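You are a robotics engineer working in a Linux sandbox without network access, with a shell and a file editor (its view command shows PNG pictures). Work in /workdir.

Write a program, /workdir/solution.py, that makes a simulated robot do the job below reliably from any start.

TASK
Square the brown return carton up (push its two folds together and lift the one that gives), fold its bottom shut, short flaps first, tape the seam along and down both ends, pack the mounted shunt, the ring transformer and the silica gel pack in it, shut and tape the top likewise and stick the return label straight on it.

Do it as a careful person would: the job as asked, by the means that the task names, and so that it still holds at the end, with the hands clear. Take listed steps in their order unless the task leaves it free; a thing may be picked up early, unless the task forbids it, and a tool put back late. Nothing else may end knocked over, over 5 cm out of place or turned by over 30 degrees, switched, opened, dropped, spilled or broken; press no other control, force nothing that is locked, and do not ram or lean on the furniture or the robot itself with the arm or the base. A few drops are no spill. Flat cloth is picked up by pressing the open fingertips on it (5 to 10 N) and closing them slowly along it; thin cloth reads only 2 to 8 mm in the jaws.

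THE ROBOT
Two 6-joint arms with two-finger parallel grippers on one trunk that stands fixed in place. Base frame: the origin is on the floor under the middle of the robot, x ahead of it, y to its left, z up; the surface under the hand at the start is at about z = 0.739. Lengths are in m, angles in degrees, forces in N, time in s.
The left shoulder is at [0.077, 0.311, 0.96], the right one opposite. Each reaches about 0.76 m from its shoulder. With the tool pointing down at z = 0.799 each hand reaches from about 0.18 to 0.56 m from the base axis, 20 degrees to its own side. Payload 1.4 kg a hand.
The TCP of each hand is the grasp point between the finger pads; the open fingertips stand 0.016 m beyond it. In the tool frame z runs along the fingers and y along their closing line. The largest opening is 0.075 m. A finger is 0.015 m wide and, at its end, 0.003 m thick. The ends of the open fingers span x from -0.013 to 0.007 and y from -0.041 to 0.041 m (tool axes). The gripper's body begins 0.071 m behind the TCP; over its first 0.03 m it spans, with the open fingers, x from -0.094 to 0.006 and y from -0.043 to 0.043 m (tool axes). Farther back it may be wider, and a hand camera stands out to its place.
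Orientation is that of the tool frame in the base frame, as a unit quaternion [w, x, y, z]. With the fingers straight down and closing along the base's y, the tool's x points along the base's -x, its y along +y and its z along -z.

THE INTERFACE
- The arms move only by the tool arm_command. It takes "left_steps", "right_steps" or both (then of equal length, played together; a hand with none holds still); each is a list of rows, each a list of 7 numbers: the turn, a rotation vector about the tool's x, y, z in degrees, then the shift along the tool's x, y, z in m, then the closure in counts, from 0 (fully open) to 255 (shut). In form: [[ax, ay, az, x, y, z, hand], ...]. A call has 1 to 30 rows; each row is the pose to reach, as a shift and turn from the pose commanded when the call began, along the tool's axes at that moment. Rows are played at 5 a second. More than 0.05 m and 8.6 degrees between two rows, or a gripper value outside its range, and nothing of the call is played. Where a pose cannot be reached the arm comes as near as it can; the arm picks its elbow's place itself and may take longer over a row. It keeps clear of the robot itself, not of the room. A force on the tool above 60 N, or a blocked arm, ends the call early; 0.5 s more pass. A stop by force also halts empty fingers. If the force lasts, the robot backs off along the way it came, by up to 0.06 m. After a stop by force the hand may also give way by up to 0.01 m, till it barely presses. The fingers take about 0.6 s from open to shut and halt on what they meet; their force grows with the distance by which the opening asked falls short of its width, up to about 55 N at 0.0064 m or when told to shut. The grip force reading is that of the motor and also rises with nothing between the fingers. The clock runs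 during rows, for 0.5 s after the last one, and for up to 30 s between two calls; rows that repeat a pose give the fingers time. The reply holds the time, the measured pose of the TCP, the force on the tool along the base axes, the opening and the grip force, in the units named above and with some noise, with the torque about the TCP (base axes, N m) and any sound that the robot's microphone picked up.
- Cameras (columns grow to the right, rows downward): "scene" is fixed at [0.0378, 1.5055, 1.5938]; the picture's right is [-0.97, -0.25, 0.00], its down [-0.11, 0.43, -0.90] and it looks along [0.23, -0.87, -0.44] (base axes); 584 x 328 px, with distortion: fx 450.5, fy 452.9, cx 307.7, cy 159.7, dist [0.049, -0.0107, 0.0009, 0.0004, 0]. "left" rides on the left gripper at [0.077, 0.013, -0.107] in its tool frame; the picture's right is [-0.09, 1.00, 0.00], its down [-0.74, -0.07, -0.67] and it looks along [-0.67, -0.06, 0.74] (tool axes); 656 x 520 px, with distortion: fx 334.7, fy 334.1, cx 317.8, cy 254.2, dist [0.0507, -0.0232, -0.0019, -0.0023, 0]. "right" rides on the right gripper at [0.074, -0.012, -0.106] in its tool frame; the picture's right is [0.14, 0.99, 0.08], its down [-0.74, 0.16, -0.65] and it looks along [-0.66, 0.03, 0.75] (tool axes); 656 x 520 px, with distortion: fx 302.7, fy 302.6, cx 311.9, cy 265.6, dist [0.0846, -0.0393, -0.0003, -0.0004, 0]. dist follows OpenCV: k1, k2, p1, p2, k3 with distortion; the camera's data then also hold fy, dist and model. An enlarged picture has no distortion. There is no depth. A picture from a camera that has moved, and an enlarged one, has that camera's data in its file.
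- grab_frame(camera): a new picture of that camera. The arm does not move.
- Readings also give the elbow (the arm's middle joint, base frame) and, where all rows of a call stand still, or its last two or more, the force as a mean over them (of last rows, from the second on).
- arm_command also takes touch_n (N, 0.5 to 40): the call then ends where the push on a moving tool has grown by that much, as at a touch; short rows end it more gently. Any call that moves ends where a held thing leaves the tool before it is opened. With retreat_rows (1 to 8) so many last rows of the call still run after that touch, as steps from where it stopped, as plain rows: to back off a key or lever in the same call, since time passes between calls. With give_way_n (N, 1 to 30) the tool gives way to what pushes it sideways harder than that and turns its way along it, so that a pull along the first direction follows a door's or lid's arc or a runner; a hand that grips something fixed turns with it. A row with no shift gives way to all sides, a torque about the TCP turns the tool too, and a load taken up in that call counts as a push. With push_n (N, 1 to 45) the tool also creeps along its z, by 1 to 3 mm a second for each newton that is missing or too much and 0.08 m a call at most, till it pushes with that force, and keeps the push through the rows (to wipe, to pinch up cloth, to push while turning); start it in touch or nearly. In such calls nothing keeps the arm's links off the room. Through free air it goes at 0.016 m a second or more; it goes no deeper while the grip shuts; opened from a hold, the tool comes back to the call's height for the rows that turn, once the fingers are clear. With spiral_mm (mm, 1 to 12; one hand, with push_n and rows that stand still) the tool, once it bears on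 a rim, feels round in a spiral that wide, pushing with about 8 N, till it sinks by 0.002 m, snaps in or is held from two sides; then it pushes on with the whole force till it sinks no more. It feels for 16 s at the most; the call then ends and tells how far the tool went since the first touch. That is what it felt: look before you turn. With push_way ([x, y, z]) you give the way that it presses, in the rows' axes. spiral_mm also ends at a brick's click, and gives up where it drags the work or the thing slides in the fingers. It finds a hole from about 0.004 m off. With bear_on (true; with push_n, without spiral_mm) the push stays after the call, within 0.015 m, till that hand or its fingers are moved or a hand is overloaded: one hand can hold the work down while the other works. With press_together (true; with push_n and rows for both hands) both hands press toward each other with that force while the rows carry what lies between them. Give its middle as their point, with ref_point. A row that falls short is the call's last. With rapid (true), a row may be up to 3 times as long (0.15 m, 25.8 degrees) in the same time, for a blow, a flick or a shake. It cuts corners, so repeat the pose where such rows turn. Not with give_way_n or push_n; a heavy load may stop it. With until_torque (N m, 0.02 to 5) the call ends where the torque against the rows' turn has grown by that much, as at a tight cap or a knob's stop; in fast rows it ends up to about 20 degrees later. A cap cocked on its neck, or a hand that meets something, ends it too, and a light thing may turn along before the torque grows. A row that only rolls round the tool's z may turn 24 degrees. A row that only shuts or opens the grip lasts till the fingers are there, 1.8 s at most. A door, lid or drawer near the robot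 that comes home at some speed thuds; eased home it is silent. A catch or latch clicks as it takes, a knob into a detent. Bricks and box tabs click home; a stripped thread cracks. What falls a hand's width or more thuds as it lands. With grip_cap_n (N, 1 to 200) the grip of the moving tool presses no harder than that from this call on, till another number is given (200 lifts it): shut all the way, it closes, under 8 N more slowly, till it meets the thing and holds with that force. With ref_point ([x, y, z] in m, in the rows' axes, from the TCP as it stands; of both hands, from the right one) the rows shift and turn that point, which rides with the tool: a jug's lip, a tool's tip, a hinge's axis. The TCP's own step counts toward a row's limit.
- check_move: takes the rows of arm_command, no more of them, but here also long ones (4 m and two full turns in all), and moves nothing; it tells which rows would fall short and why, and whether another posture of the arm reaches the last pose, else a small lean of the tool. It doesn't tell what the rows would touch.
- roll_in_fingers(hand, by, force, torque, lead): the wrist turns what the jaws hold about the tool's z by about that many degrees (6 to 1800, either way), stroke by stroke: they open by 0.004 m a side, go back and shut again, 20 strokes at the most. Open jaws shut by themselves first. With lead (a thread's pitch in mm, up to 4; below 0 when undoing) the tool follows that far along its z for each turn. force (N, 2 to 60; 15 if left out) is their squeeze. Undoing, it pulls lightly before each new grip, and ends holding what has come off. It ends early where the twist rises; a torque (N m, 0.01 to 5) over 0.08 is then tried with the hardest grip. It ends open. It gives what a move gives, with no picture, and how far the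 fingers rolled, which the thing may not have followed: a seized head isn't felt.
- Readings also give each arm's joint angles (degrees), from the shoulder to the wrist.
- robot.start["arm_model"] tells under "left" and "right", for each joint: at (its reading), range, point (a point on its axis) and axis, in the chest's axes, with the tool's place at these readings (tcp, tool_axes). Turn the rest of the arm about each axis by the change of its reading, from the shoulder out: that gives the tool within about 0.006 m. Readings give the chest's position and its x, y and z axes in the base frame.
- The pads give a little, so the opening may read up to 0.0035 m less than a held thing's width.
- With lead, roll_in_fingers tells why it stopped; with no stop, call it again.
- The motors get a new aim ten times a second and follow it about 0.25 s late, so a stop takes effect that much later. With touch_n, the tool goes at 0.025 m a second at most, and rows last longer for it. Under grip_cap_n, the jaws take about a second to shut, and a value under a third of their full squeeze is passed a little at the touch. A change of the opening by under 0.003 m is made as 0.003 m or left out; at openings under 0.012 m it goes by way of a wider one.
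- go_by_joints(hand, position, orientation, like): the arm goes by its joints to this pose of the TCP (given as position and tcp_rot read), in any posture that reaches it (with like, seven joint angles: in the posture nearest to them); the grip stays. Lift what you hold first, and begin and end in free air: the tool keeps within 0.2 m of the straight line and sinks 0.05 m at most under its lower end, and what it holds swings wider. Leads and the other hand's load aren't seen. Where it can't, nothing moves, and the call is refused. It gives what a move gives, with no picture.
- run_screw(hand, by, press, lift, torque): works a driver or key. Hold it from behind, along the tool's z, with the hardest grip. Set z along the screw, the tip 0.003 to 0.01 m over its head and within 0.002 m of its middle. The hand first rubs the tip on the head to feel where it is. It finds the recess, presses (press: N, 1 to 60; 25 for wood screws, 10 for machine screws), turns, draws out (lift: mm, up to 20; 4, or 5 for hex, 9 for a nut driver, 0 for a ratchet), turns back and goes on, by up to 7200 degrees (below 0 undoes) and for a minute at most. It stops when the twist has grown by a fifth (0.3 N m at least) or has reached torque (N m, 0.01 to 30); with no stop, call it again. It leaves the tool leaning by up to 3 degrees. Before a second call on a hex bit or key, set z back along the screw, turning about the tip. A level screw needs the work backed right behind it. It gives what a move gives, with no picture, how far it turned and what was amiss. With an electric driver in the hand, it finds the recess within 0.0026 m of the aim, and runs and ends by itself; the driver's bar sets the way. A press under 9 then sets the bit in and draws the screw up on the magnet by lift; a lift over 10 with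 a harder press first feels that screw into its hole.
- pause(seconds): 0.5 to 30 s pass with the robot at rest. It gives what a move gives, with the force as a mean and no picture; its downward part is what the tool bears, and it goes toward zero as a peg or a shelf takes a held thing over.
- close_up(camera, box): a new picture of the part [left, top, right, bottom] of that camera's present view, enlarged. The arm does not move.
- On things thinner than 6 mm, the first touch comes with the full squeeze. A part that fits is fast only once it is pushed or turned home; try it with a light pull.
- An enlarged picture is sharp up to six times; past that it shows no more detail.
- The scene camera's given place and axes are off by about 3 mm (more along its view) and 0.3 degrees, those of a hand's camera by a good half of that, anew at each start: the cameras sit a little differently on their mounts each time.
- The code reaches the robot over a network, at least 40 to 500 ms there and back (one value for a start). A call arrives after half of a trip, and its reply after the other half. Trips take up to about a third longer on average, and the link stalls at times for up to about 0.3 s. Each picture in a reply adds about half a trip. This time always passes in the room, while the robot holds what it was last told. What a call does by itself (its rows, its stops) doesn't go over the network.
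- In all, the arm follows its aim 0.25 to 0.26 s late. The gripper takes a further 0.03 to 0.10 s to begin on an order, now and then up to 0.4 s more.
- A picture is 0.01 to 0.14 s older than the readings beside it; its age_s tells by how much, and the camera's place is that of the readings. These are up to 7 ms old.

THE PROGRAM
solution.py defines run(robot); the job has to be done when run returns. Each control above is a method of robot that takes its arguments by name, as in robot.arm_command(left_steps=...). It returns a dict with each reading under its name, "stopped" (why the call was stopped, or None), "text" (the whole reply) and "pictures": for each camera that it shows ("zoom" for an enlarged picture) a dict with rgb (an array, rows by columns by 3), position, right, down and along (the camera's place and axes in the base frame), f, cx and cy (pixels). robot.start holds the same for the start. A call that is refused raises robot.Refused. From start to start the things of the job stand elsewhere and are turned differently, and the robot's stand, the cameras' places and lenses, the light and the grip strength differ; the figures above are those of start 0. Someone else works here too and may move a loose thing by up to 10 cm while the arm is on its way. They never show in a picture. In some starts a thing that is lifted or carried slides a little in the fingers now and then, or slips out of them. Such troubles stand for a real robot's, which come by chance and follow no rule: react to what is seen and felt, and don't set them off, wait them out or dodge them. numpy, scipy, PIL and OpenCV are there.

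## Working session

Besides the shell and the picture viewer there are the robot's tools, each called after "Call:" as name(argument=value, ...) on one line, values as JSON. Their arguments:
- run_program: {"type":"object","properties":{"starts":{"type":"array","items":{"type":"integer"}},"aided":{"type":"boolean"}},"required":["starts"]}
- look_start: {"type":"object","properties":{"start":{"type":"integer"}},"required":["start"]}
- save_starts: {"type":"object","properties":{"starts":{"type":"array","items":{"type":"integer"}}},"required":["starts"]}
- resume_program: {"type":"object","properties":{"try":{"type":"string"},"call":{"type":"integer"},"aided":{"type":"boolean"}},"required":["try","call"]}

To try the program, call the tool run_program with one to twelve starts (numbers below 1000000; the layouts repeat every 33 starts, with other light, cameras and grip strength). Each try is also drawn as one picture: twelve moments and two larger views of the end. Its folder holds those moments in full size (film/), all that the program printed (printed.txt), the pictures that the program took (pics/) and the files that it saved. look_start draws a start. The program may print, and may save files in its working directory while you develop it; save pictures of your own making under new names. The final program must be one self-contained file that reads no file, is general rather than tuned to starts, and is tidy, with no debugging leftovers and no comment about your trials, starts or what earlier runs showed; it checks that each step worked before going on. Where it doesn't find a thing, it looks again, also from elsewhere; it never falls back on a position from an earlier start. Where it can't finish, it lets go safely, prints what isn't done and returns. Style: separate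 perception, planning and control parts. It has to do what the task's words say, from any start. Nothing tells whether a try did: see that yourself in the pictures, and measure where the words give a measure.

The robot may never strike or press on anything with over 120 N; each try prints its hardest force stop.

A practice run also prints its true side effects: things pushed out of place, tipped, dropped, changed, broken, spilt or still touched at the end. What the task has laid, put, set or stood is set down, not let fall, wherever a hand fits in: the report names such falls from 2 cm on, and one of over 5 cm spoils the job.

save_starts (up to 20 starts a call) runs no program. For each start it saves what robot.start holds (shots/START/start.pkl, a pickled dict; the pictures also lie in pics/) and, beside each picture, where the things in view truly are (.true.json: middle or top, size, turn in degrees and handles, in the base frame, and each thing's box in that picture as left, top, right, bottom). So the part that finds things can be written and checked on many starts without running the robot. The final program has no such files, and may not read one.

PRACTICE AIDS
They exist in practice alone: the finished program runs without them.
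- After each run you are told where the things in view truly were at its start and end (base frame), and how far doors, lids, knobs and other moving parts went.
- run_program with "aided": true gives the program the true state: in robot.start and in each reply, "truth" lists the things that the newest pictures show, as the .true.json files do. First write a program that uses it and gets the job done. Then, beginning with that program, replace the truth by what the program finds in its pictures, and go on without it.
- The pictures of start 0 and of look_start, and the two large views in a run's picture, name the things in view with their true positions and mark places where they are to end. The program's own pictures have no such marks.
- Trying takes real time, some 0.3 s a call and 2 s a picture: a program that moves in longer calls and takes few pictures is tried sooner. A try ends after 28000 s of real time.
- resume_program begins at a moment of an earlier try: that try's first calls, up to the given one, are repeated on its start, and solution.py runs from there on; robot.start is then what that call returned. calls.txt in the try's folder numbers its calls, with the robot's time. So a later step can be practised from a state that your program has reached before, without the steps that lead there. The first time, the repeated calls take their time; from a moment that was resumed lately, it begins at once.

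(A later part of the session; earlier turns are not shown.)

```bash
cd /workdir && wc -l src/*.py dev/*.py
```

```text
   187 src/a_geometry.py
   257 src/b_models.py
   253 src/c_vision.py
   280 src/d_finding.py
   124 src/e_planning.py
   487 src/f_plans.py
   277 src/g_control.py
   192 src/h_workcell.py
   118 src/i_handling.py
   319 src/j_carton.py
   107 src/k_job.py
    19 dev/an1.py
    15 dev/an2.py
    28 dev/cal.py
    43 dev/cal2.py
    27 dev/cal3.py
    44 dev/d.py
    46 dev/dry.py
    14 dev/drymore.py
    21 dev/dv.py
     1 dev/e1.py
    22 dev/e2.py
    14 dev/ed.py
   135 dev/hooks.py
    18 dev/kin0.py
   208 dev/lib0.py
    14 dev/mont.py
    11 dev/montage.py
    16 dev/sq.py
    11 dev/t.py
     8 dev/tail.py
    22 dev/tfind.py
     7 dev/up.py
    12 dev/v.py
   115 dev/vis.py
  3472 total
```

```bash
cd /workdir && cat src/a_*.py src/b_*.py
```

```text
import itertools
import re

import cv2
import numpy as np
from scipy.optimize import least_squares, minimize
from scipy.spatial.transform import Rotation

# ======================================================================== geometry

X, Y, Z = np.eye(3)
HANDS = ('left', 'right')
OTHER = {'left': 'right', 'right': 'left'}
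SIDE = {'left': 1, 'right': -1}


class Failure(Exception):
    """A step that did not work."""


def norm(v):
    return np.linalg.norm(v, axis=-1)


def unit(v):
    v = np.asarray(v, float)
    return v / (norm(v)[..., None] + 1e-12)


def cosd(a):
    return np.cos(np.radians(a))


def sind(a):
    return np.sin(np.radians(a))


def wrap(a, period=360.0):
    return (a + period / 2) % period - period / 2


def heading(v):
    return np.degrees(np.arctan2(v[1], v[0]))


def rot(axis, degrees):
    """Rotation matrices about one axis, for one angle or an array of them."""
    x, y, z = unit(axis)
    k = np.array([[0, -z, y], [z, 0, -x], [-y, x, 0]])
    a = np.radians(degrees)[..., None, None]
    return np.eye(3) + np.sin(a) * k + (1 - np.cos(a)) * (k @ k)


def turn_matrix(degrees):
    return Rotation.from_rotvec(np.radians(degrees)).as_matrix()


def turn_vector(R):
    return np.degrees(Rotation.from_matrix(R).as_rotvec())


def frame(z, x=None, y=None):
    """Axes with the given z and with x (or y) as near as possible to the given one."""
    z = unit(z)
    if x is None:
        x = np.cross(y, z)
    x = unit(x - z * (z @ x))
    return np.column_stack([x, np.cross(z, x), z])


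def corners(low, high):
    return np.array(list(itertools.product(*zip(low, high))), float)


def grid(*values):
    """Every combination of the given values, as one array for each."""
    return [g.ravel().astype(float) for g in np.meshgrid(*values, indexing='ij')]


def vectors(x, y, z):
    return np.stack(np.broadcast_arrays(x, y, z), -1).astype(float)


def apply(R, v):
    return (R @ np.asarray(v, float)[..., None])[..., 0]


class Pose:
    """A place and three axes, or an array of them."""

    def __init__(self, p=np.zeros(3), R=np.eye(3)):
        shape = np.broadcast_shapes(np.shape(p)[:-1], np.shape(R)[:-2])
        self.p, self.R = np.broadcast_to(p, shape + (3,)).astype(float), np.broadcast_to(R, shape + (3, 3)).astype(float)

    @staticmethod
    def row(poses):
        """These poses one after another, along a new last index."""
        return Pose(np.stack(np.broadcast_arrays(*[t.p for t in poses]), -2),
                    np.stack(np.broadcast_arrays(*[t.R for t in poses]), -3))

    def __getitem__(self, index):
        return Pose(self.p[index], self.R[index])

    def __len__(self):
        return len(self.p)

    def __call__(self, points):
        return self.p + (np.asarray(points, float) @ self.R.T if self.R.ndim == 2 else apply(self.R, points))

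    def __mul__(self, other):
        return Pose(self(other.p), self.R @ other.R)

    def __add__(self, shift):
        return Pose(self.p + shift, self.R)

    def __sub__(self, shift):
        return Pose(self.p - shift, self.R)

    def local(self, points):
        return (np.asarray(points, float) - self.p) @ self.R

    def inverse(self):
        back = np.swapaxes(self.R, -1, -2)
        return Pose(-apply(back, self.p), back)

    def turned(self, R, about):
        return Pose(about + apply(R, self.p - about), R @ self.R)

    def towards(self, other, share):
        return Pose(self.p + np.multiply.outer(share, other.p - self.p),
                    self.R @ turn_matrix(np.multiply.outer(share, turn_vector(self.R.T @ other.R))))

    def angle_to(self, other):
        return norm(turn_vector(self.R.T @ other.R))


class Boxes:
    """Oriented boxes: centres, axes and half sizes."""

    def __init__(self, centres=(), axes=(), halves=()):
        self.C, self.H = np.reshape(centres, (-1, 3)), np.reshape(halves, (-1, 3))
        self.R = np.reshape(axes, (-1, 3, 3))

    @staticmethod
    def between(low, high):
        return Boxes(np.add(low, high) / 2, np.eye(3), np.subtract(high, low) / 2)

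    def __add__(self, other):
        return Boxes(*(np.concatenate(pair) for pair in ((self.C, other.C), (self.R, other.R), (self.H, other.H))))

    def __getitem__(self, index):
        return Boxes(self.C[index], self.R[index], self.H[index])

    def __len__(self):
        return len(self.C)

    def at(self, pose):
        return Boxes(pose(self.C), pose.R @ self.R, self.H)

    def points(self, index, local):
        """Places given by box number and by coordinates from -1 to 1."""
        return self.C[index] + np.einsum('nij,nj->ni', self.R[index], local * self.H[index])

    def corners(self):
        return self.C[:, None] + (corners(-np.ones(3), np.ones(3)) * self.H[:, None]) @ self.R.transpose(0, 2, 1)

    def distance(self, points):
        """Signed distance of points from the nearest box."""
        best = np.full(points.shape[:-1], np.inf)
        for c, R, h in zip(self.C, self.R, self.H):
            d = np.abs((points - c) @ R) - h
            best = np.minimum(best, norm(np.maximum(d, 0)) + np.minimum(d.max(-1), 0))
        return best

    def cast(self, origin, rays):
        """First hit of each ray: its length, the box, the axis of the face and the face's normal."""
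        o = np.einsum('bi,bij->bj', origin - self.C, self.R)
        d = np.einsum('ni,bij->nbj', rays, self.R)
        d = np.where(np.abs(d) < 1e-9, 1e-9, d)
        enter, leave = (-np.sign(d) * self.H - o) / d, (np.sign(d) * self.H - o) / d
        t = enter.max(2)
        t = np.where((t < leave.min(2)) & (t > 0), t, np.inf)
        box, n = t.argmin(1), np.arange(len(rays))
        axis = enter[n, box].argmax(1)
        return t[n, box], box, axis, self.R[box, :, axis] * -np.sign(d[n, box, axis])[:, None]


# ======================================================================== models of the arms and of the carton

JOINT_LOW = np.array([-148, -88, 16, -88, 2, -118.0])
JOINT_HIGH = np.array([173, 118, 175, 88, 178, 118.0])
JOINT_STIFFNESS = np.array([80, 80, 80, 10, 10, 10.0])
UPPER_ARM, FOREARM, WRIST_LINK = 0.264, np.array([0.245, 0, 0.06]), 0.074
WRIST_TO_TCP = np.array([0.044, 0, 0.1663])
FULL_OPENING = 0.075
TIP = np.array([-0.0015, 0, 0.016])


def arm_base(hand):
    return np.array([0.06, 0.3 * SIDE[hand], 0.96])


def forward(hand, q):
    """TCP, tool axes, and a point and an axis of each joint, for joint angles (..., 6)."""
    s, q = SIDE[hand], np.asarray(q, float)
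    R1 = rot(Z, -s * q[..., 0])
    shoulder = arm_base(hand) + 0.02 * R1[..., 0]
    R2 = R1 @ rot(Y, q[..., 1])
    elbow = shoulder + UPPER_ARM * R2[..., 2]
    R3 = R2 @ rot(Y, q[..., 2] - 90)
    wrist = elbow + R3 @ FOREARM
    R4 = R3 @ rot(Y, q[..., 3])
    centre = wrist + WRIST_LINK * R4[..., 0]
    R = R4 @ rot(Z, s * (q[..., 4] - 90)) @ rot(X, -s * q[..., 5]) @ rot(Y, 90.0)
    points = np.stack([shoulder - 0.02 * R1[..., 0], shoulder, elbow, wrist, centre, centre], -2)
    axes = np.stack([-s * R1[..., 2], R1[..., 1], R1[..., 1], R1[..., 1], s * R4[..., 2], -s * R[..., 2]], -2)
    return centre + R @ WRIST_TO_TCP, R, points, axes


def inverse(hand, p, R):
    """Joint angles for tool poses; a pose out of reach gets an elbow angle below its range."""
    s, z = SIDE[hand], R[..., 2]
    w = p - R @ WRIST_TO_TCP - arm_base(hand)
    a = np.arctan2(w[..., 1], w[..., 0])
    out = np.stack([np.cos(a), np.sin(a), 0 * a], -1)
    across = np.cross(Z, out)
    yaw = np.arcsin(np.clip((z * across).sum(-1), -1, 1))
    pitch = wrap(np.arctan2(-z[..., 2], (z * out).sum(-1)) - 1, 2 * np.pi) + 1
    link = np.cos(pitch)[..., None] * out - np.sin(pitch)[..., None] * Z
    w = w - WRIST_LINK * link
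    r, h = (w * out).sum(-1) - 0.02, w[..., 2]
    l1, l2, d = UPPER_ARM, norm(FOREARM), np.hypot(r, h)
    shoulder = np.degrees(np.arctan2(r, h) - np.arccos(np.clip((l1 * l1 + d * d - l2 * l2) / (2 * l1 * d), -1, 1)))
    elbow = 180 - np.degrees(np.arccos(np.clip((l1 * l1 + l2 * l2 - d * d) / (2 * l1 * l2), -1, 1))
                             - np.arctan2(FOREARM[2], FOREARM[0]))
    level = np.cross(across, link)
    roll = np.arctan2((np.cross(level, R[..., 0]) * z).sum(-1), (level * R[..., 0]).sum(-1))
    return np.stack([-s * np.degrees(a), shoulder, elbow - 500 * np.maximum(0, d - l1 - l2),
                     np.degrees(pitch) - shoulder - elbow + 90, 90 + s * np.degrees(yaw), -s * np.degrees(roll)], -1)


def joint_margin(q):
    """Degrees left to the nearest end of a joint's useful range."""
    return np.minimum(q - JOINT_LOW - [0, 0, 12, 0, 6, 0], JOINT_HIGH - [0, 0, 10, 0, 6, 0] - q).min(-1)


class ArmModel:
    """Where the tool and its camera truly are for given readings.

    The parameters are joint zeros (6), shift (3) and tilt (2) of the arm's base, the wrist's sag (1),
    and shift (3) and turn (3) of the camera on its bracket."""

    SPREAD = np.array([1, 1, 1, 2, 2.5, 3, .007, .005, .005, .25, .25, .35, .002, .002, .003, .2, .2, .2])
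    MEAN = 0.4 * np.eye(18)[11]

    def __init__(self, hand, mount):
        self.hand, self.mount, self.x = hand, mount, self.MEAN.copy()

    def _errors(self, q):
        pitch = q[..., 1] + q[..., 2] + q[..., 3] - 90
        return self.x[:6] + (self.x[11] * cosd(pitch) * (0.76 + 0.48 * sind(q[..., 4])))[..., None] * np.eye(6)[3]

    def _base(self):
        base = arm_base(self.hand)
        return Pose().turned(turn_matrix([*self.x[9:11], 0]), base) + self.x[6:9]

    def chain(self, q):
        base = self._base()
        p, R, points, axes = forward(self.hand, q + self._errors(q))
        return base(p), base.R @ R, base(points), axes @ base.R.T

    def tool(self, q):
        return Pose(*self.chain(q)[:2])

    def as_read(self):
        """The arm as the robot itself takes it to be."""
        model = ArmModel(self.hand, self.mount)
        model.x = 0 * self.x
        return model

    def camera_mount(self):
        return self.mount * Pose(self.x[12:15], turn_matrix(self.x[15:18]))

    def joints(self, poses):
        """Readings at which the tool truly has these poses."""
        read = self._base().inverse() * (poses if isinstance(poses, Pose) else Pose.row(poses))
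        q = inverse(self.hand, read.p, read.R)
        return q - self._errors(q)


FINGER_HULL = np.array([[.006, 0, .016], [-.009, 0, .016], [.006, .003, .016], [-.009, .003, .016], [.006, .012, -.02],
                        [-.04, .012, -.02], [-.055, 0, -.035], [.006, .026, -.052], [-.098, .026, -.054],
                        [-.098, 0, -.054], [.006, 0, -.07], [.006, .026, -.07], [-.098, 0, -.07], [-.098, .026, -.07]])
FINGER_BALLS = np.array([[.002, .0015, .013, .003], [-.005, .0015, .013, .003], [.001, .003, .002, .005],
                         [-.015, .003, .002, .005], [-.001, .005, -.014, .007], [-.018, .005, -.014, .007],
                         [-.031, .004, -.016, .006], [-.004, .009, -.035, .011], [-.025, .009, -.035, .011],
                         [-.046, .007, -.037, .009], [-.007, .013, -.058, .014], [-.033, .013, -.058, .014],
                         [-.058, .013, -.058, .014], [-.084, .011, -.062, .013]])
BODY_BALLS = np.array([[x, y, -.079, .014] for x in (-.007, -.032, -.057, -.082) for y in (-.032, 0, .032)]
                      + [[-.044, 0, -z, .033] for z in (.11, .14, .17)]
                      + [[0, 0, -.135, .011], [.025, 0, -.13, .011], [.05, 0, -.125, .013], [.085, 0, -.12, .026]])


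def gripper_hulls(opening):
    """Convex parts of the gripper in the tool frame."""
    fingers = [(FINGER_HULL + Y * opening / 2) * [1, s, 1] for s in (-1, 1)]
    return fingers + [corners([-.098, -.05, -.09], [.008, .05, -.062]), corners([-.08, -.04, -.19], [-.01, .04, -.085])]


def gripper_balls(opening):
    """Balls (x, y, z, radius) that fill the gripper, in the tool frame."""
    fingers = [(FINGER_BALLS + [0, opening / 2, 0, 0]) * [1, s, 1, 1] for s in (-1, 1)]
    return np.vstack(fingers + [BODY_BALLS])


def arm_balls(model, q, tool_balls):
    """Centres and radii of balls that fill the tool and the arm, for joint angles (..., 6)."""
    p, R, points, axes = model.chain(q)
    shoulder, elbow, wrist, centre = (points[..., k, :] for k in (1, 2, 3, 4))
    up = SIDE[model.hand] * axes[..., 4, :]
    links = [centre + 0.048 * up, centre, wrist, (wrist + centre) / 2 + 0.03 * up, elbow, (shoulder + elbow) / 2]
    forearm = unit(FOREARM[0] * (wrist - elbow) + FOREARM[2] * np.cross(axes[..., 2, :], wrist - elbow))
    links += [wrist - length * forearm for length in (0.055, 0.11, 0.16, 0.21)]
    radii = [.04, .037, .042, .035, .05, .045, .042, .042, .042, .042]
    centres = np.concatenate([p[..., None, :] + tool_balls[:, :3] @ np.swapaxes(R, -1, -2), np.stack(links, -2)], -2)
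    return centres, np.concatenate([tool_balls[:, 3], radii])


LENGTH, WIDTH, FLAP, CARD = 0.22, 0.15, 0.076, 0.004
HALF_HEIGHT = (0.0556, 0.0517)
FLAP_INSET = (0.002, 0.004)


def carton_panels(opening, flaps=np.zeros(8)):
    """The carton's panels about the middle of its front wall, with y toward the top.

    Walls 0-3 (front, right, back, left), their bottom flaps 4-7 and their top flaps 8-11."""
    parts, hinge = [None] * 12, np.array([-LENGTH / 2, 0, CARD / 2])
    for k, (angle, length) in enumerate(((0, LENGTH), (opening, WIDTH), (180, LENGTH), (180 + opening, WIDTH))):
        R, half = rot(Y, -float(angle)), HALF_HEIGHT[k % 2]
        centre = hinge + R @ [length / 2, 0, -CARD / 2]
        hinge = hinge + length * R[:, 0]
        parts[k] = centre, R, [length / 2, half, CARD / 2]
        for end, s in enumerate((-1, 1)):
            F = R @ rot(X, s * float(flaps[4 * end + k]))
            parts[4 + 4 * end + k] = (centre + s * half * Y + s * FLAP / 2 * F[:, 1], F,
                                      [length / 2 - FLAP_INSET[k % 2], FLAP / 2, CARD / 2])
    return Boxes(*zip(*parts))


BOTTOM, TOP = 0, 1


class Carton:
    """The pose of the carton's front wall, how far its walls are opened, and the angles of its flaps."""

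    def __init__(self, pose, opening=2.0, flaps=np.zeros(8)):
        self.pose, self.opening, self.flaps = pose, opening, np.array(flaps, float)
        self.panels = carton_panels(opening, flaps).at(pose)
        self.middle = self.panels.C[:4].mean(0)
        self.upper_end = None if abs(pose.R[2, 1]) < 0.7 else int(pose.R[2, 1] > 0)

    def moved(self, motion):
        return Carton(motion * self.pose, self.opening, self.flaps)

    def slide(self, place, turn):
        """The level motion that turns the carton and brings its middle over a place."""
        return Pose().turned(rot(Z, turn), self.middle) + (place - self.middle) * [1, 1, 0]

    def resting(self, table):
        return self.moved(Pose((table - self.panels.corners()[..., 2].min()) * Z))

    def folded(self, sides, angle):
        """The same with these flaps of the upper end at another angle."""
        flaps = self.flaps.copy()
        flaps[4 * self.upper_end + np.array(sides)] = angle
        return Carton(self.pose, self.opening, flaps)

    def upper_flaps(self):
        return self.flaps[4 * self.upper_end:][:4]

    def outward(self, side):
        return -self.panels.R[side, :, 2]

    def side(self, way, among=range(4)):
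        return max(among, key=lambda k: self.outward(k) @ way)

    def lid(self, yaw):
        """The middle of the upper end, with x along the seam as near as possible to a heading."""
        x = self.pose.R[:, 0] * np.sign(cosd(heading(self.pose.R[:, 0]) - yaw))
        return Pose(self.middle + HALF_HEIGHT[0] * Z, frame(Z, x=x))


SHUNT, RING, SILICA, GUN, LABEL = 'mounted shunt', 'ring transformer', 'silica gel pack', 'tape gun', 'return label'
GOODS = (SHUNT, RING, SILICA)
ROLLER = np.array([.1415, -.0505, 0])


def ring_of_balls(x, y, z, radius, ball):
    return [[x + radius * cosd(a), y + radius * sind(a), z, ball] for a in range(0, 360, 60)]


class Build:
    """A kind of loose thing: its boxes and balls, its weight, and where, how wide and how hard it is gripped."""

    def __init__(self, hand, boxes, balls=(), weight=0.0, spot=np.zeros(3), width=0.0, squeeze=200, turns=(0,), shifts=(0,)):
        self.hand, self.boxes, self.balls = hand, sum((Boxes.between(*b) for b in boxes), Boxes()), np.reshape(balls, (-1, 4))
        self.weight, self.spot, self.width, self.squeeze = weight, np.array(spot), width, squeeze
        self.turns, self.shifts = turns, shifts


BUILDS = {
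    SHUNT: Build('left', [([-.0625, -.018, 0], [.0625, .018, .031])], [[x, 0, .016, .019] for x in np.linspace(-.048, .048, 5)],
                 2.0, [0, 0, .006], .036, 40),
    RING: Build('left', [([-.028, -.028, 0], [.028, .028, .037]), ([-.019, .024, 0], [.019, .044, .037])],
                ring_of_balls(0, 0, .018, .01, .02) + [[0, .028, .018, .02]], 1.5, [0, 0, .008], .056, 30, (-40, -20, 0, 20, 40)),
    SILICA: Build('left', [([-.0425, -.026, 0], [.0425, .026, .028])],
                  [[x, y, .014, .016] for x in (-.028, 0, .028) for y in (-.012, .012)], 0.5, [0, 0, .008], .052, 6,
                  shifts=(0, -.02, .02)),
    GUN: Build('right', [([-.154, -.029, -.022], [-.02, -.006, .022]), ([-.02, -.046, -.029], [.088, .062, .029]),
                         ([.088, -.063, -.029], [.154, -.02, .027])],
               [[x, -.0175, 0, .024] for x in (-.135, -.1, -.065, -.03)] + ring_of_balls(.034, .008, 0, .028, .031)
               + [[.105, -.04, 0, .027], [.135, -.045, 0, .027]], 4.2, [-.05, -.0175, -.0115], .022),
    LABEL: Build('right', [([-.06, -.04, -.075], [.06, .085, 0]), ([-.038, -.057, -.004], [.038, -.04, 0])])}


class Thing:
    """A loose thing as it was last seen or put. `grip` is the tool's pose on it while it is held."""

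    def __init__(self, name, pose, scale=1.0):
        self.name, self.build, self.hand = name, BUILDS[name], BUILDS[name].hand
        self.pose, self.home, self.scale, self.grip = pose, pose, scale, None

    def boxes(self):
        boxes = self.build.boxes
        return Boxes(boxes.C * self.scale, boxes.R, boxes.H * self.scale).at(self.pose)

    def balls(self):
        return self.build.balls * self.scale

    def width(self):
        return self.build.width * self.scale
```

```bash
cd /workdir && cat src/c_*.py
```

```text
# ======================================================================== perception: pictures and edge fitting


class View:
    """A picture with its camera. `free` marks the pixels that the robot does not hide."""

    def __init__(self, camera, picture, pose, joints=None):
        self.camera, self.rgb, self.pose, self.joints = camera, picture['rgb'], pose, joints
        self.f = np.array([picture['f'], picture.get('fy', picture['f'])])
        self.c = np.array([picture['cx'], picture['cy']])
        self.dist = np.array(picture.get('dist', np.zeros(5)), float)
        self.free = np.ones(self.rgb.shape[:2], np.uint8)
        log = np.log(cv2.GaussianBlur(self.rgb.astype(np.float32), (0, 0), 0.8) + 6)
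        self.colour = np.dstack([log[..., :2].mean(2), log[..., 0] - log[..., 1], log[..., 1] - log[..., 2]])
        self.grey = self.tint = self.card = None

    def _pixels(self, d):
        z = np.maximum(d[..., 2], 1e-3)
        x, y = np.clip(d[..., 0] / z, -3, 3), np.clip(d[..., 1] / z, -3, 3)
        k1, k2, p1, p2, k3 = self.dist
        r2 = np.minimum(x * x + y * y, 2.2)
        k = 1 + r2 * (k1 + r2 * (k2 + r2 * k3))
        return self.c + self.f * np.stack([x * k + 2 * p1 * x * y + p2 * (r2 + 2 * x * x),
                                           y * k + p1 * (r2 + 2 * y * y) + 2 * p2 * x * y], -1)

    def project(self, points):
        return self._pixels(self.pose.local(points))

    def depth(self, points):
        return self.pose.local(points)[..., 2]

    def rays(self, pixels):
        pixels = np.asarray(pixels, float)
        d = np.concatenate([(pixels - self.c) / self.f, np.ones(pixels.shape[:-1] + (1,))], -1)
        for _ in range(4):
            d[..., :2] += (pixels - self._pixels(d)) / self.f
        return d @ self.pose.R.T

    def on_plane(self, pixels, height):
        d = self.rays(pixels)
        return self.pose.p + d * ((height - self.pose.p[2]) / np.minimum(d[..., 2], -1e-3))[..., None]

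    def hide(self, points, grow=4):
        """Mark the convex hull of these points as hidden."""
        points = points[self.depth(points) > 0.01]
        if len(points) > 2:
            hull = cv2.convexHull(self.project(points).astype(np.int32))
            cv2.fillConvexPoly(self.free, hull, 0)
            cv2.polylines(self.free, [hull], True, 0, 2 * grow)

    def hide_balls(self, centres, radii):
        for pixel, depth, radius in zip(self.project(centres), self.depth(centres), radii):
            if depth > radius:
                cv2.circle(self.free, tuple(int(c) for c in pixel), int(self.f[0] * (radius + 0.008) / depth), 0, -1)

    @staticmethod
    def sample(image, pixels):
        shape = pixels.shape[:-1]
        grid = pixels.reshape(-1, shape[-1], 2).astype(np.float32)
        values = cv2.remap(image, grid[..., 0], grid[..., 1], cv2.INTER_LINEAR, borderMode=cv2.BORDER_CONSTANT)
        return values.reshape(shape + image.shape[2:])

    def sees(self, points):
        return (self.depth(points) > 0.03) & (self.sample(self.free, self.project(points)) > 0)

    def balance(self, grey=None, tint=None):
        """Find the hue of the table and of the card, unless they are given, and how like card each pixel is."""
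        colours = self.colour[self.free > 0][::7]
        hues = colours[colours[:, 0] > np.percentile(colours[:, 0], 35), 1:]
        if grey is None:
            counts, a, b = np.histogram2d(*hues.T, bins=40, range=[[-.3, .3]] * 2)
            i, j = np.unravel_index(cv2.GaussianBlur(counts, (0, 0), 1.5).argmax(), counts.shape)
            grey = np.array([a[i], b[j]]) + 0.0075
        if tint is None:
            brown = hues[np.all((hues - grey > [.1, .15]) & (hues - grey < [.3, .45]), 1)] - grey
            tint = np.median(brown, 0) if len(brown) > 100 else np.array([.19, .29])
        self.grey, self.tint = grey, tint
        hue = self.colour[..., 1:] - grey
        along, off = hue @ tint / (tint @ tint), np.abs(hue @ [tint[1], -tint[0]]) / norm(tint)
        self.card = (ramp(along, .4, .7) * ramp(along, 1.9, 1.6) * ramp(off, .16, .1)).astype(np.float32)


def ramp(value, zero, one):
    return np.clip((value - zero) / (one - zero), 0, 1)


AGAINST_ROOM, AGAINST_CUT, AGAINST_CARD = range(3)


def visible_rims(view, panels, spacing=7):
    """Visible points on the rims of the panels' broad faces.

    Gives each point's panel, its place on that, its pixel, the outward normal and what lies beyond it."""
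    index, local, along, inward = [], [], [], []
    for b, (c, R, h) in enumerate(zip(panels.C, panels.R, panels.H)):
        to_camera = view.pose.p - c
        for axis, s in itertools.product((0, 1), (-1, 1)):
            n = int(np.clip(2 * h[axis] * view.f[0] / norm(to_camera) / spacing, 3, 30))
            place = np.zeros((n, 3))
            place[:, axis] = (np.arange(n) + 0.5) / n * 1.9 - 0.95
            place[:, 1 - axis], place[:, 2] = s, np.sign(to_camera @ R[:, 2])
            index += [b] * n
            local.append(place)
            along += [R[:, axis]] * n
            inward += [-s * R[:, 1 - axis]] * n
    index, local = np.array(index), np.vstack(local)
    points = panels.points(index, local)
    pixels = view.project(points)
    normal = unit(view.project(points + 1e-3 * np.array(along)) - pixels) @ [[0, 1], [-1, 0]]
    normal *= -np.sign(((view.project(points + 1e-3 * np.array(inward)) - pixels) * normal).sum(1))[:, None]
    keep = view.sees(points)
    index, local, pixels, normal, points = (a[keep] for a in (index, local, pixels, normal, points))
    if not keep.any():
        return index, local, pixels, normal, index
    t_in, panel, axis_in, face_in = panels.cast(view.pose.p, view.rays(pixels - 2 * normal))
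    t_out, _, axis_out, face_out = panels.cast(view.pose.p, view.rays(pixels + 1.2 * normal))
    flush = (axis_out == 2) & ((face_in * face_out).sum(1) > 0.94) & (np.abs(t_out - view.depth(points)) < 0.008)
    keep = np.isfinite(t_in) & (panel == index) & (axis_in == 2) & ~flush
    beyond = np.where(np.isinf(t_out), AGAINST_ROOM, np.where(axis_out != 2, AGAINST_CUT, AGAINST_CARD))
    return tuple(a[keep] for a in (index, local, pixels, normal, beyond))


def rim_scores(view, pixels, normal, beyond, reach):
    """How much the picture looks like the expected rim, for each point and each offset along its normal."""
    steps = np.arange(-reach - 3, reach + 4.0)
    sideways = np.array([-2, 0, 2.0])[:, None, None] * (normal @ [[0, 1], [-1, 0]])[:, None, None]
    grid = pixels[:, None, None] + steps[:, None] * normal[:, None, None] + sideways
    colour, card = view.sample(view.colour, grid).mean(1), view.sample(view.card, grid).mean(1)
    free = view.sample(view.free, grid).min(1) > 0
    change = colour[:, 4:-2] - colour[:, 2:-4]
    light, hue = change[..., 0], np.maximum(-change[..., 1] - change[..., 2], 0)
    strength = np.choose(beyond[:, None], [np.hypot(1.5 * hue, 0.5 * light) * (1 - 0.8 * card[:, 6:]),
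                                           np.maximum(-light, 0) + 0.7 * hue, 1.5 * np.abs(light)])
    score = np.minimum(card[:, 1:-5], card[:, :-6]) * strength / (strength + 0.12)
    return np.where(free[:, :-6] & free[:, 6:], score, 0.15)


def best_offsets(slopes, scores, start, rng):
    """The step, in spreads, that brings the most points onto their rims: a narrowing random search."""
    size, reach = slopes.shape[1], scores.shape[1] // 2
    steps, rows = np.arange(-reach, reach + 1.0), np.arange(len(slopes))
    cov = np.linalg.inv(np.eye(size) + slopes.T @ slopes / len(slopes) / (0.5 * reach) ** 2)
    best = mean = np.zeros(size)
    for k in range(14):
        blur = np.exp(-0.5 * ((steps[:, None] - steps) / max(0.8, 0.22 * reach * 0.78 ** k)) ** 2)
        smooth = np.pad(scores ** 2 @ (blur / blur.sum(0) ** 0.7), ((0, 0), (1, 1)))
        tries = np.vstack([best, mean, rng.multivariate_normal(mean, cov, 400, method='cholesky')])
        offsets = np.clip(np.rint(tries @ slopes.T + reach + 1), 0, 2 * reach + 2).astype(int)
        top = tries[np.argsort(0.5 * ((tries + start) ** 2).sum(1) - smooth[rows, offsets].sum(1))[:40]]
        best, mean, cov = top[0], top[:20].mean(0), 0.6 * np.cov(top.T).reshape(size, size) + 0.35 * cov
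    return best


class Fit:
    """Parameters that bring a model's rims onto the edges in some pictures.

    model(x) gives the panels for each view. `share` is the part of the `count` rim points that found an edge."""

    def __init__(self, views, model, spread, reaches=(30, 10, 4), seed=0):
        spread, rng = np.asarray(spread, float), np.random.default_rng(seed)
        size = len(spread)
        self.x, self.cov, self.share, self.count = np.zeros(size), np.diag(spread ** 2), 0.0, 0
        for stage, reach in enumerate(reaches + (3,)):
            panels, nudged = model(self.x), [model(self.x + 0.01 * spread * e) for e in np.eye(size)]
            slopes, scores = [], []
            for k, view in enumerate(views):
                index, local, pixels, normal, beyond = visible_rims(view, panels[k])
                if len(index):
                    moved = np.array([view.project(m[k].points(index, local)) for m in nudged])
                    slopes.append(100 * ((moved - pixels) * normal).sum(2).T)
                    scores.append(rim_scores(view, pixels, normal, beyond, reach))
            if not slopes:
                self.share, self.count = 0.0, 0
                return
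            slopes, scores, start = np.vstack(slopes), np.vstack(scores), self.x / spread
            step = best_offsets(slopes, scores, start, rng) if stage < len(reaches) else np.zeros(size)
            steps = np.arange(-reach, reach + 1.0)
            for _ in range(5):
                near = scores ** 3 * np.exp(-0.5 * ((steps - (slopes @ step)[:, None]) / 1.5) ** 2)
                total = near.sum(1)
                target, weight = near @ steps / (total + 1e-9), 0.5 * total / (total + 0.1)
                information = slopes.T @ (slopes * weight[:, None]) + np.eye(size)
                step = np.linalg.solve(information, slopes.T @ (weight * target) - start)
            self.x = self.x + step * spread
            self.cov = np.linalg.inv(information) * np.outer(spread, spread)
            self.share, self.count = float((weight > 0.25).mean()), len(slopes)


def nudge(x, about):
    """The motion by x[:3] with a turn of x[3:6] degrees about a point."""
    return Pose(np.zeros(3)).turned(turn_matrix(x[3:6]), about) + x[:3]


class Calibration:
    """The errors of both arms and of the scene camera, found from pictures of the flat carton."""

    SCENE_SPREAD = np.array([.003, .003, .006, .3, .3, .3])
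    JITTER = np.diag(np.array([.001] * 3 + [.17] * 3) ** 2)

    def __init__(self, start):
        self.arms = {h: ArmModel(h, read_pose(start, h).inverse() * camera_pose(start['pictures'][h])) for h in HANDS}
        self.scene_given, self.scene_error = camera_pose(start['pictures']['scene']), np.zeros(6)
        self.sightings = []

    def camera(self, name, joints=None):
        if name == 'scene':
            return self.scene_given * Pose(self.scene_error[:3], turn_matrix(self.scene_error[3:]))
        return self.arms[name].tool(joints) * self.arms[name].camera_mount()

    def sight(self, view, carton, spread, reaches):
        """Measure where the camera is against the flat carton. Tells whether that worked."""
        flat = carton_panels(2).at(carton)
        fits = [Fit([view], lambda x: [flat.at(nudge(x, view.pose.p))], spread, reaches, seed) for seed in range(2)]
        fit = max(fits, key=lambda f: f.share * f.count)
        if fit.share < 0.7 or fit.count < 40:
            return False
        seen = nudge(fit.x, view.pose.p) * carton
        weight = np.linalg.cholesky(np.linalg.inv(2 * fit.cov + self.JITTER)).T @ np.kron(np.eye(2), seen.R)
        self.sightings.append((view.camera, view.joints, seen.inverse() * view.pose, weight))
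        return True

    def solve(self, carton):
        """Fit all errors and the carton's place. Gives that place and the misfit of each sighting."""
        spread = np.concatenate([ArmModel.SPREAD, ArmModel.SPREAD, self.SCENE_SPREAD, [.1, .1, .02, 20]])
        mean = np.concatenate([ArmModel.MEAN, ArmModel.MEAN, np.zeros(10)])

        def unpack(z):
            x = mean + z * spread
            self.arms['left'].x, self.arms['right'].x, self.scene_error = x[:18], x[18:36], x[36:42]
            return Pose(carton.p + x[42:45], rot(Z, x[45]) @ carton.R)

        def misfits(z):
            to_carton, rows = unpack(z).inverse(), []
            for name, joints, seen, weight in self.sightings:
                expected = to_carton * self.camera(name, joints)
                rows.append(weight @ np.concatenate([expected.p - seen.p, turn_vector(expected.R @ seen.R.T)]))
            return np.array(rows)

        z = least_squares(lambda z: np.concatenate([misfits(z).ravel(), z]), np.zeros(len(spread)), max_nfev=4).x
        misfit = norm(misfits(z))
        return unpack(z), misfit


def read_pose(reply, hand):
    w, x, y, z = reply[hand + '_tcp_rot']
    return Pose(reply[hand + '_position'], Rotation.from_quat([x, y, z, w]).as_matrix())


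def camera_pose(picture):
    axes = np.column_stack([picture['right'], picture['down'], picture['along']])
    return Pose(picture['position'], Rotation.from_matrix(axes).as_matrix())
```

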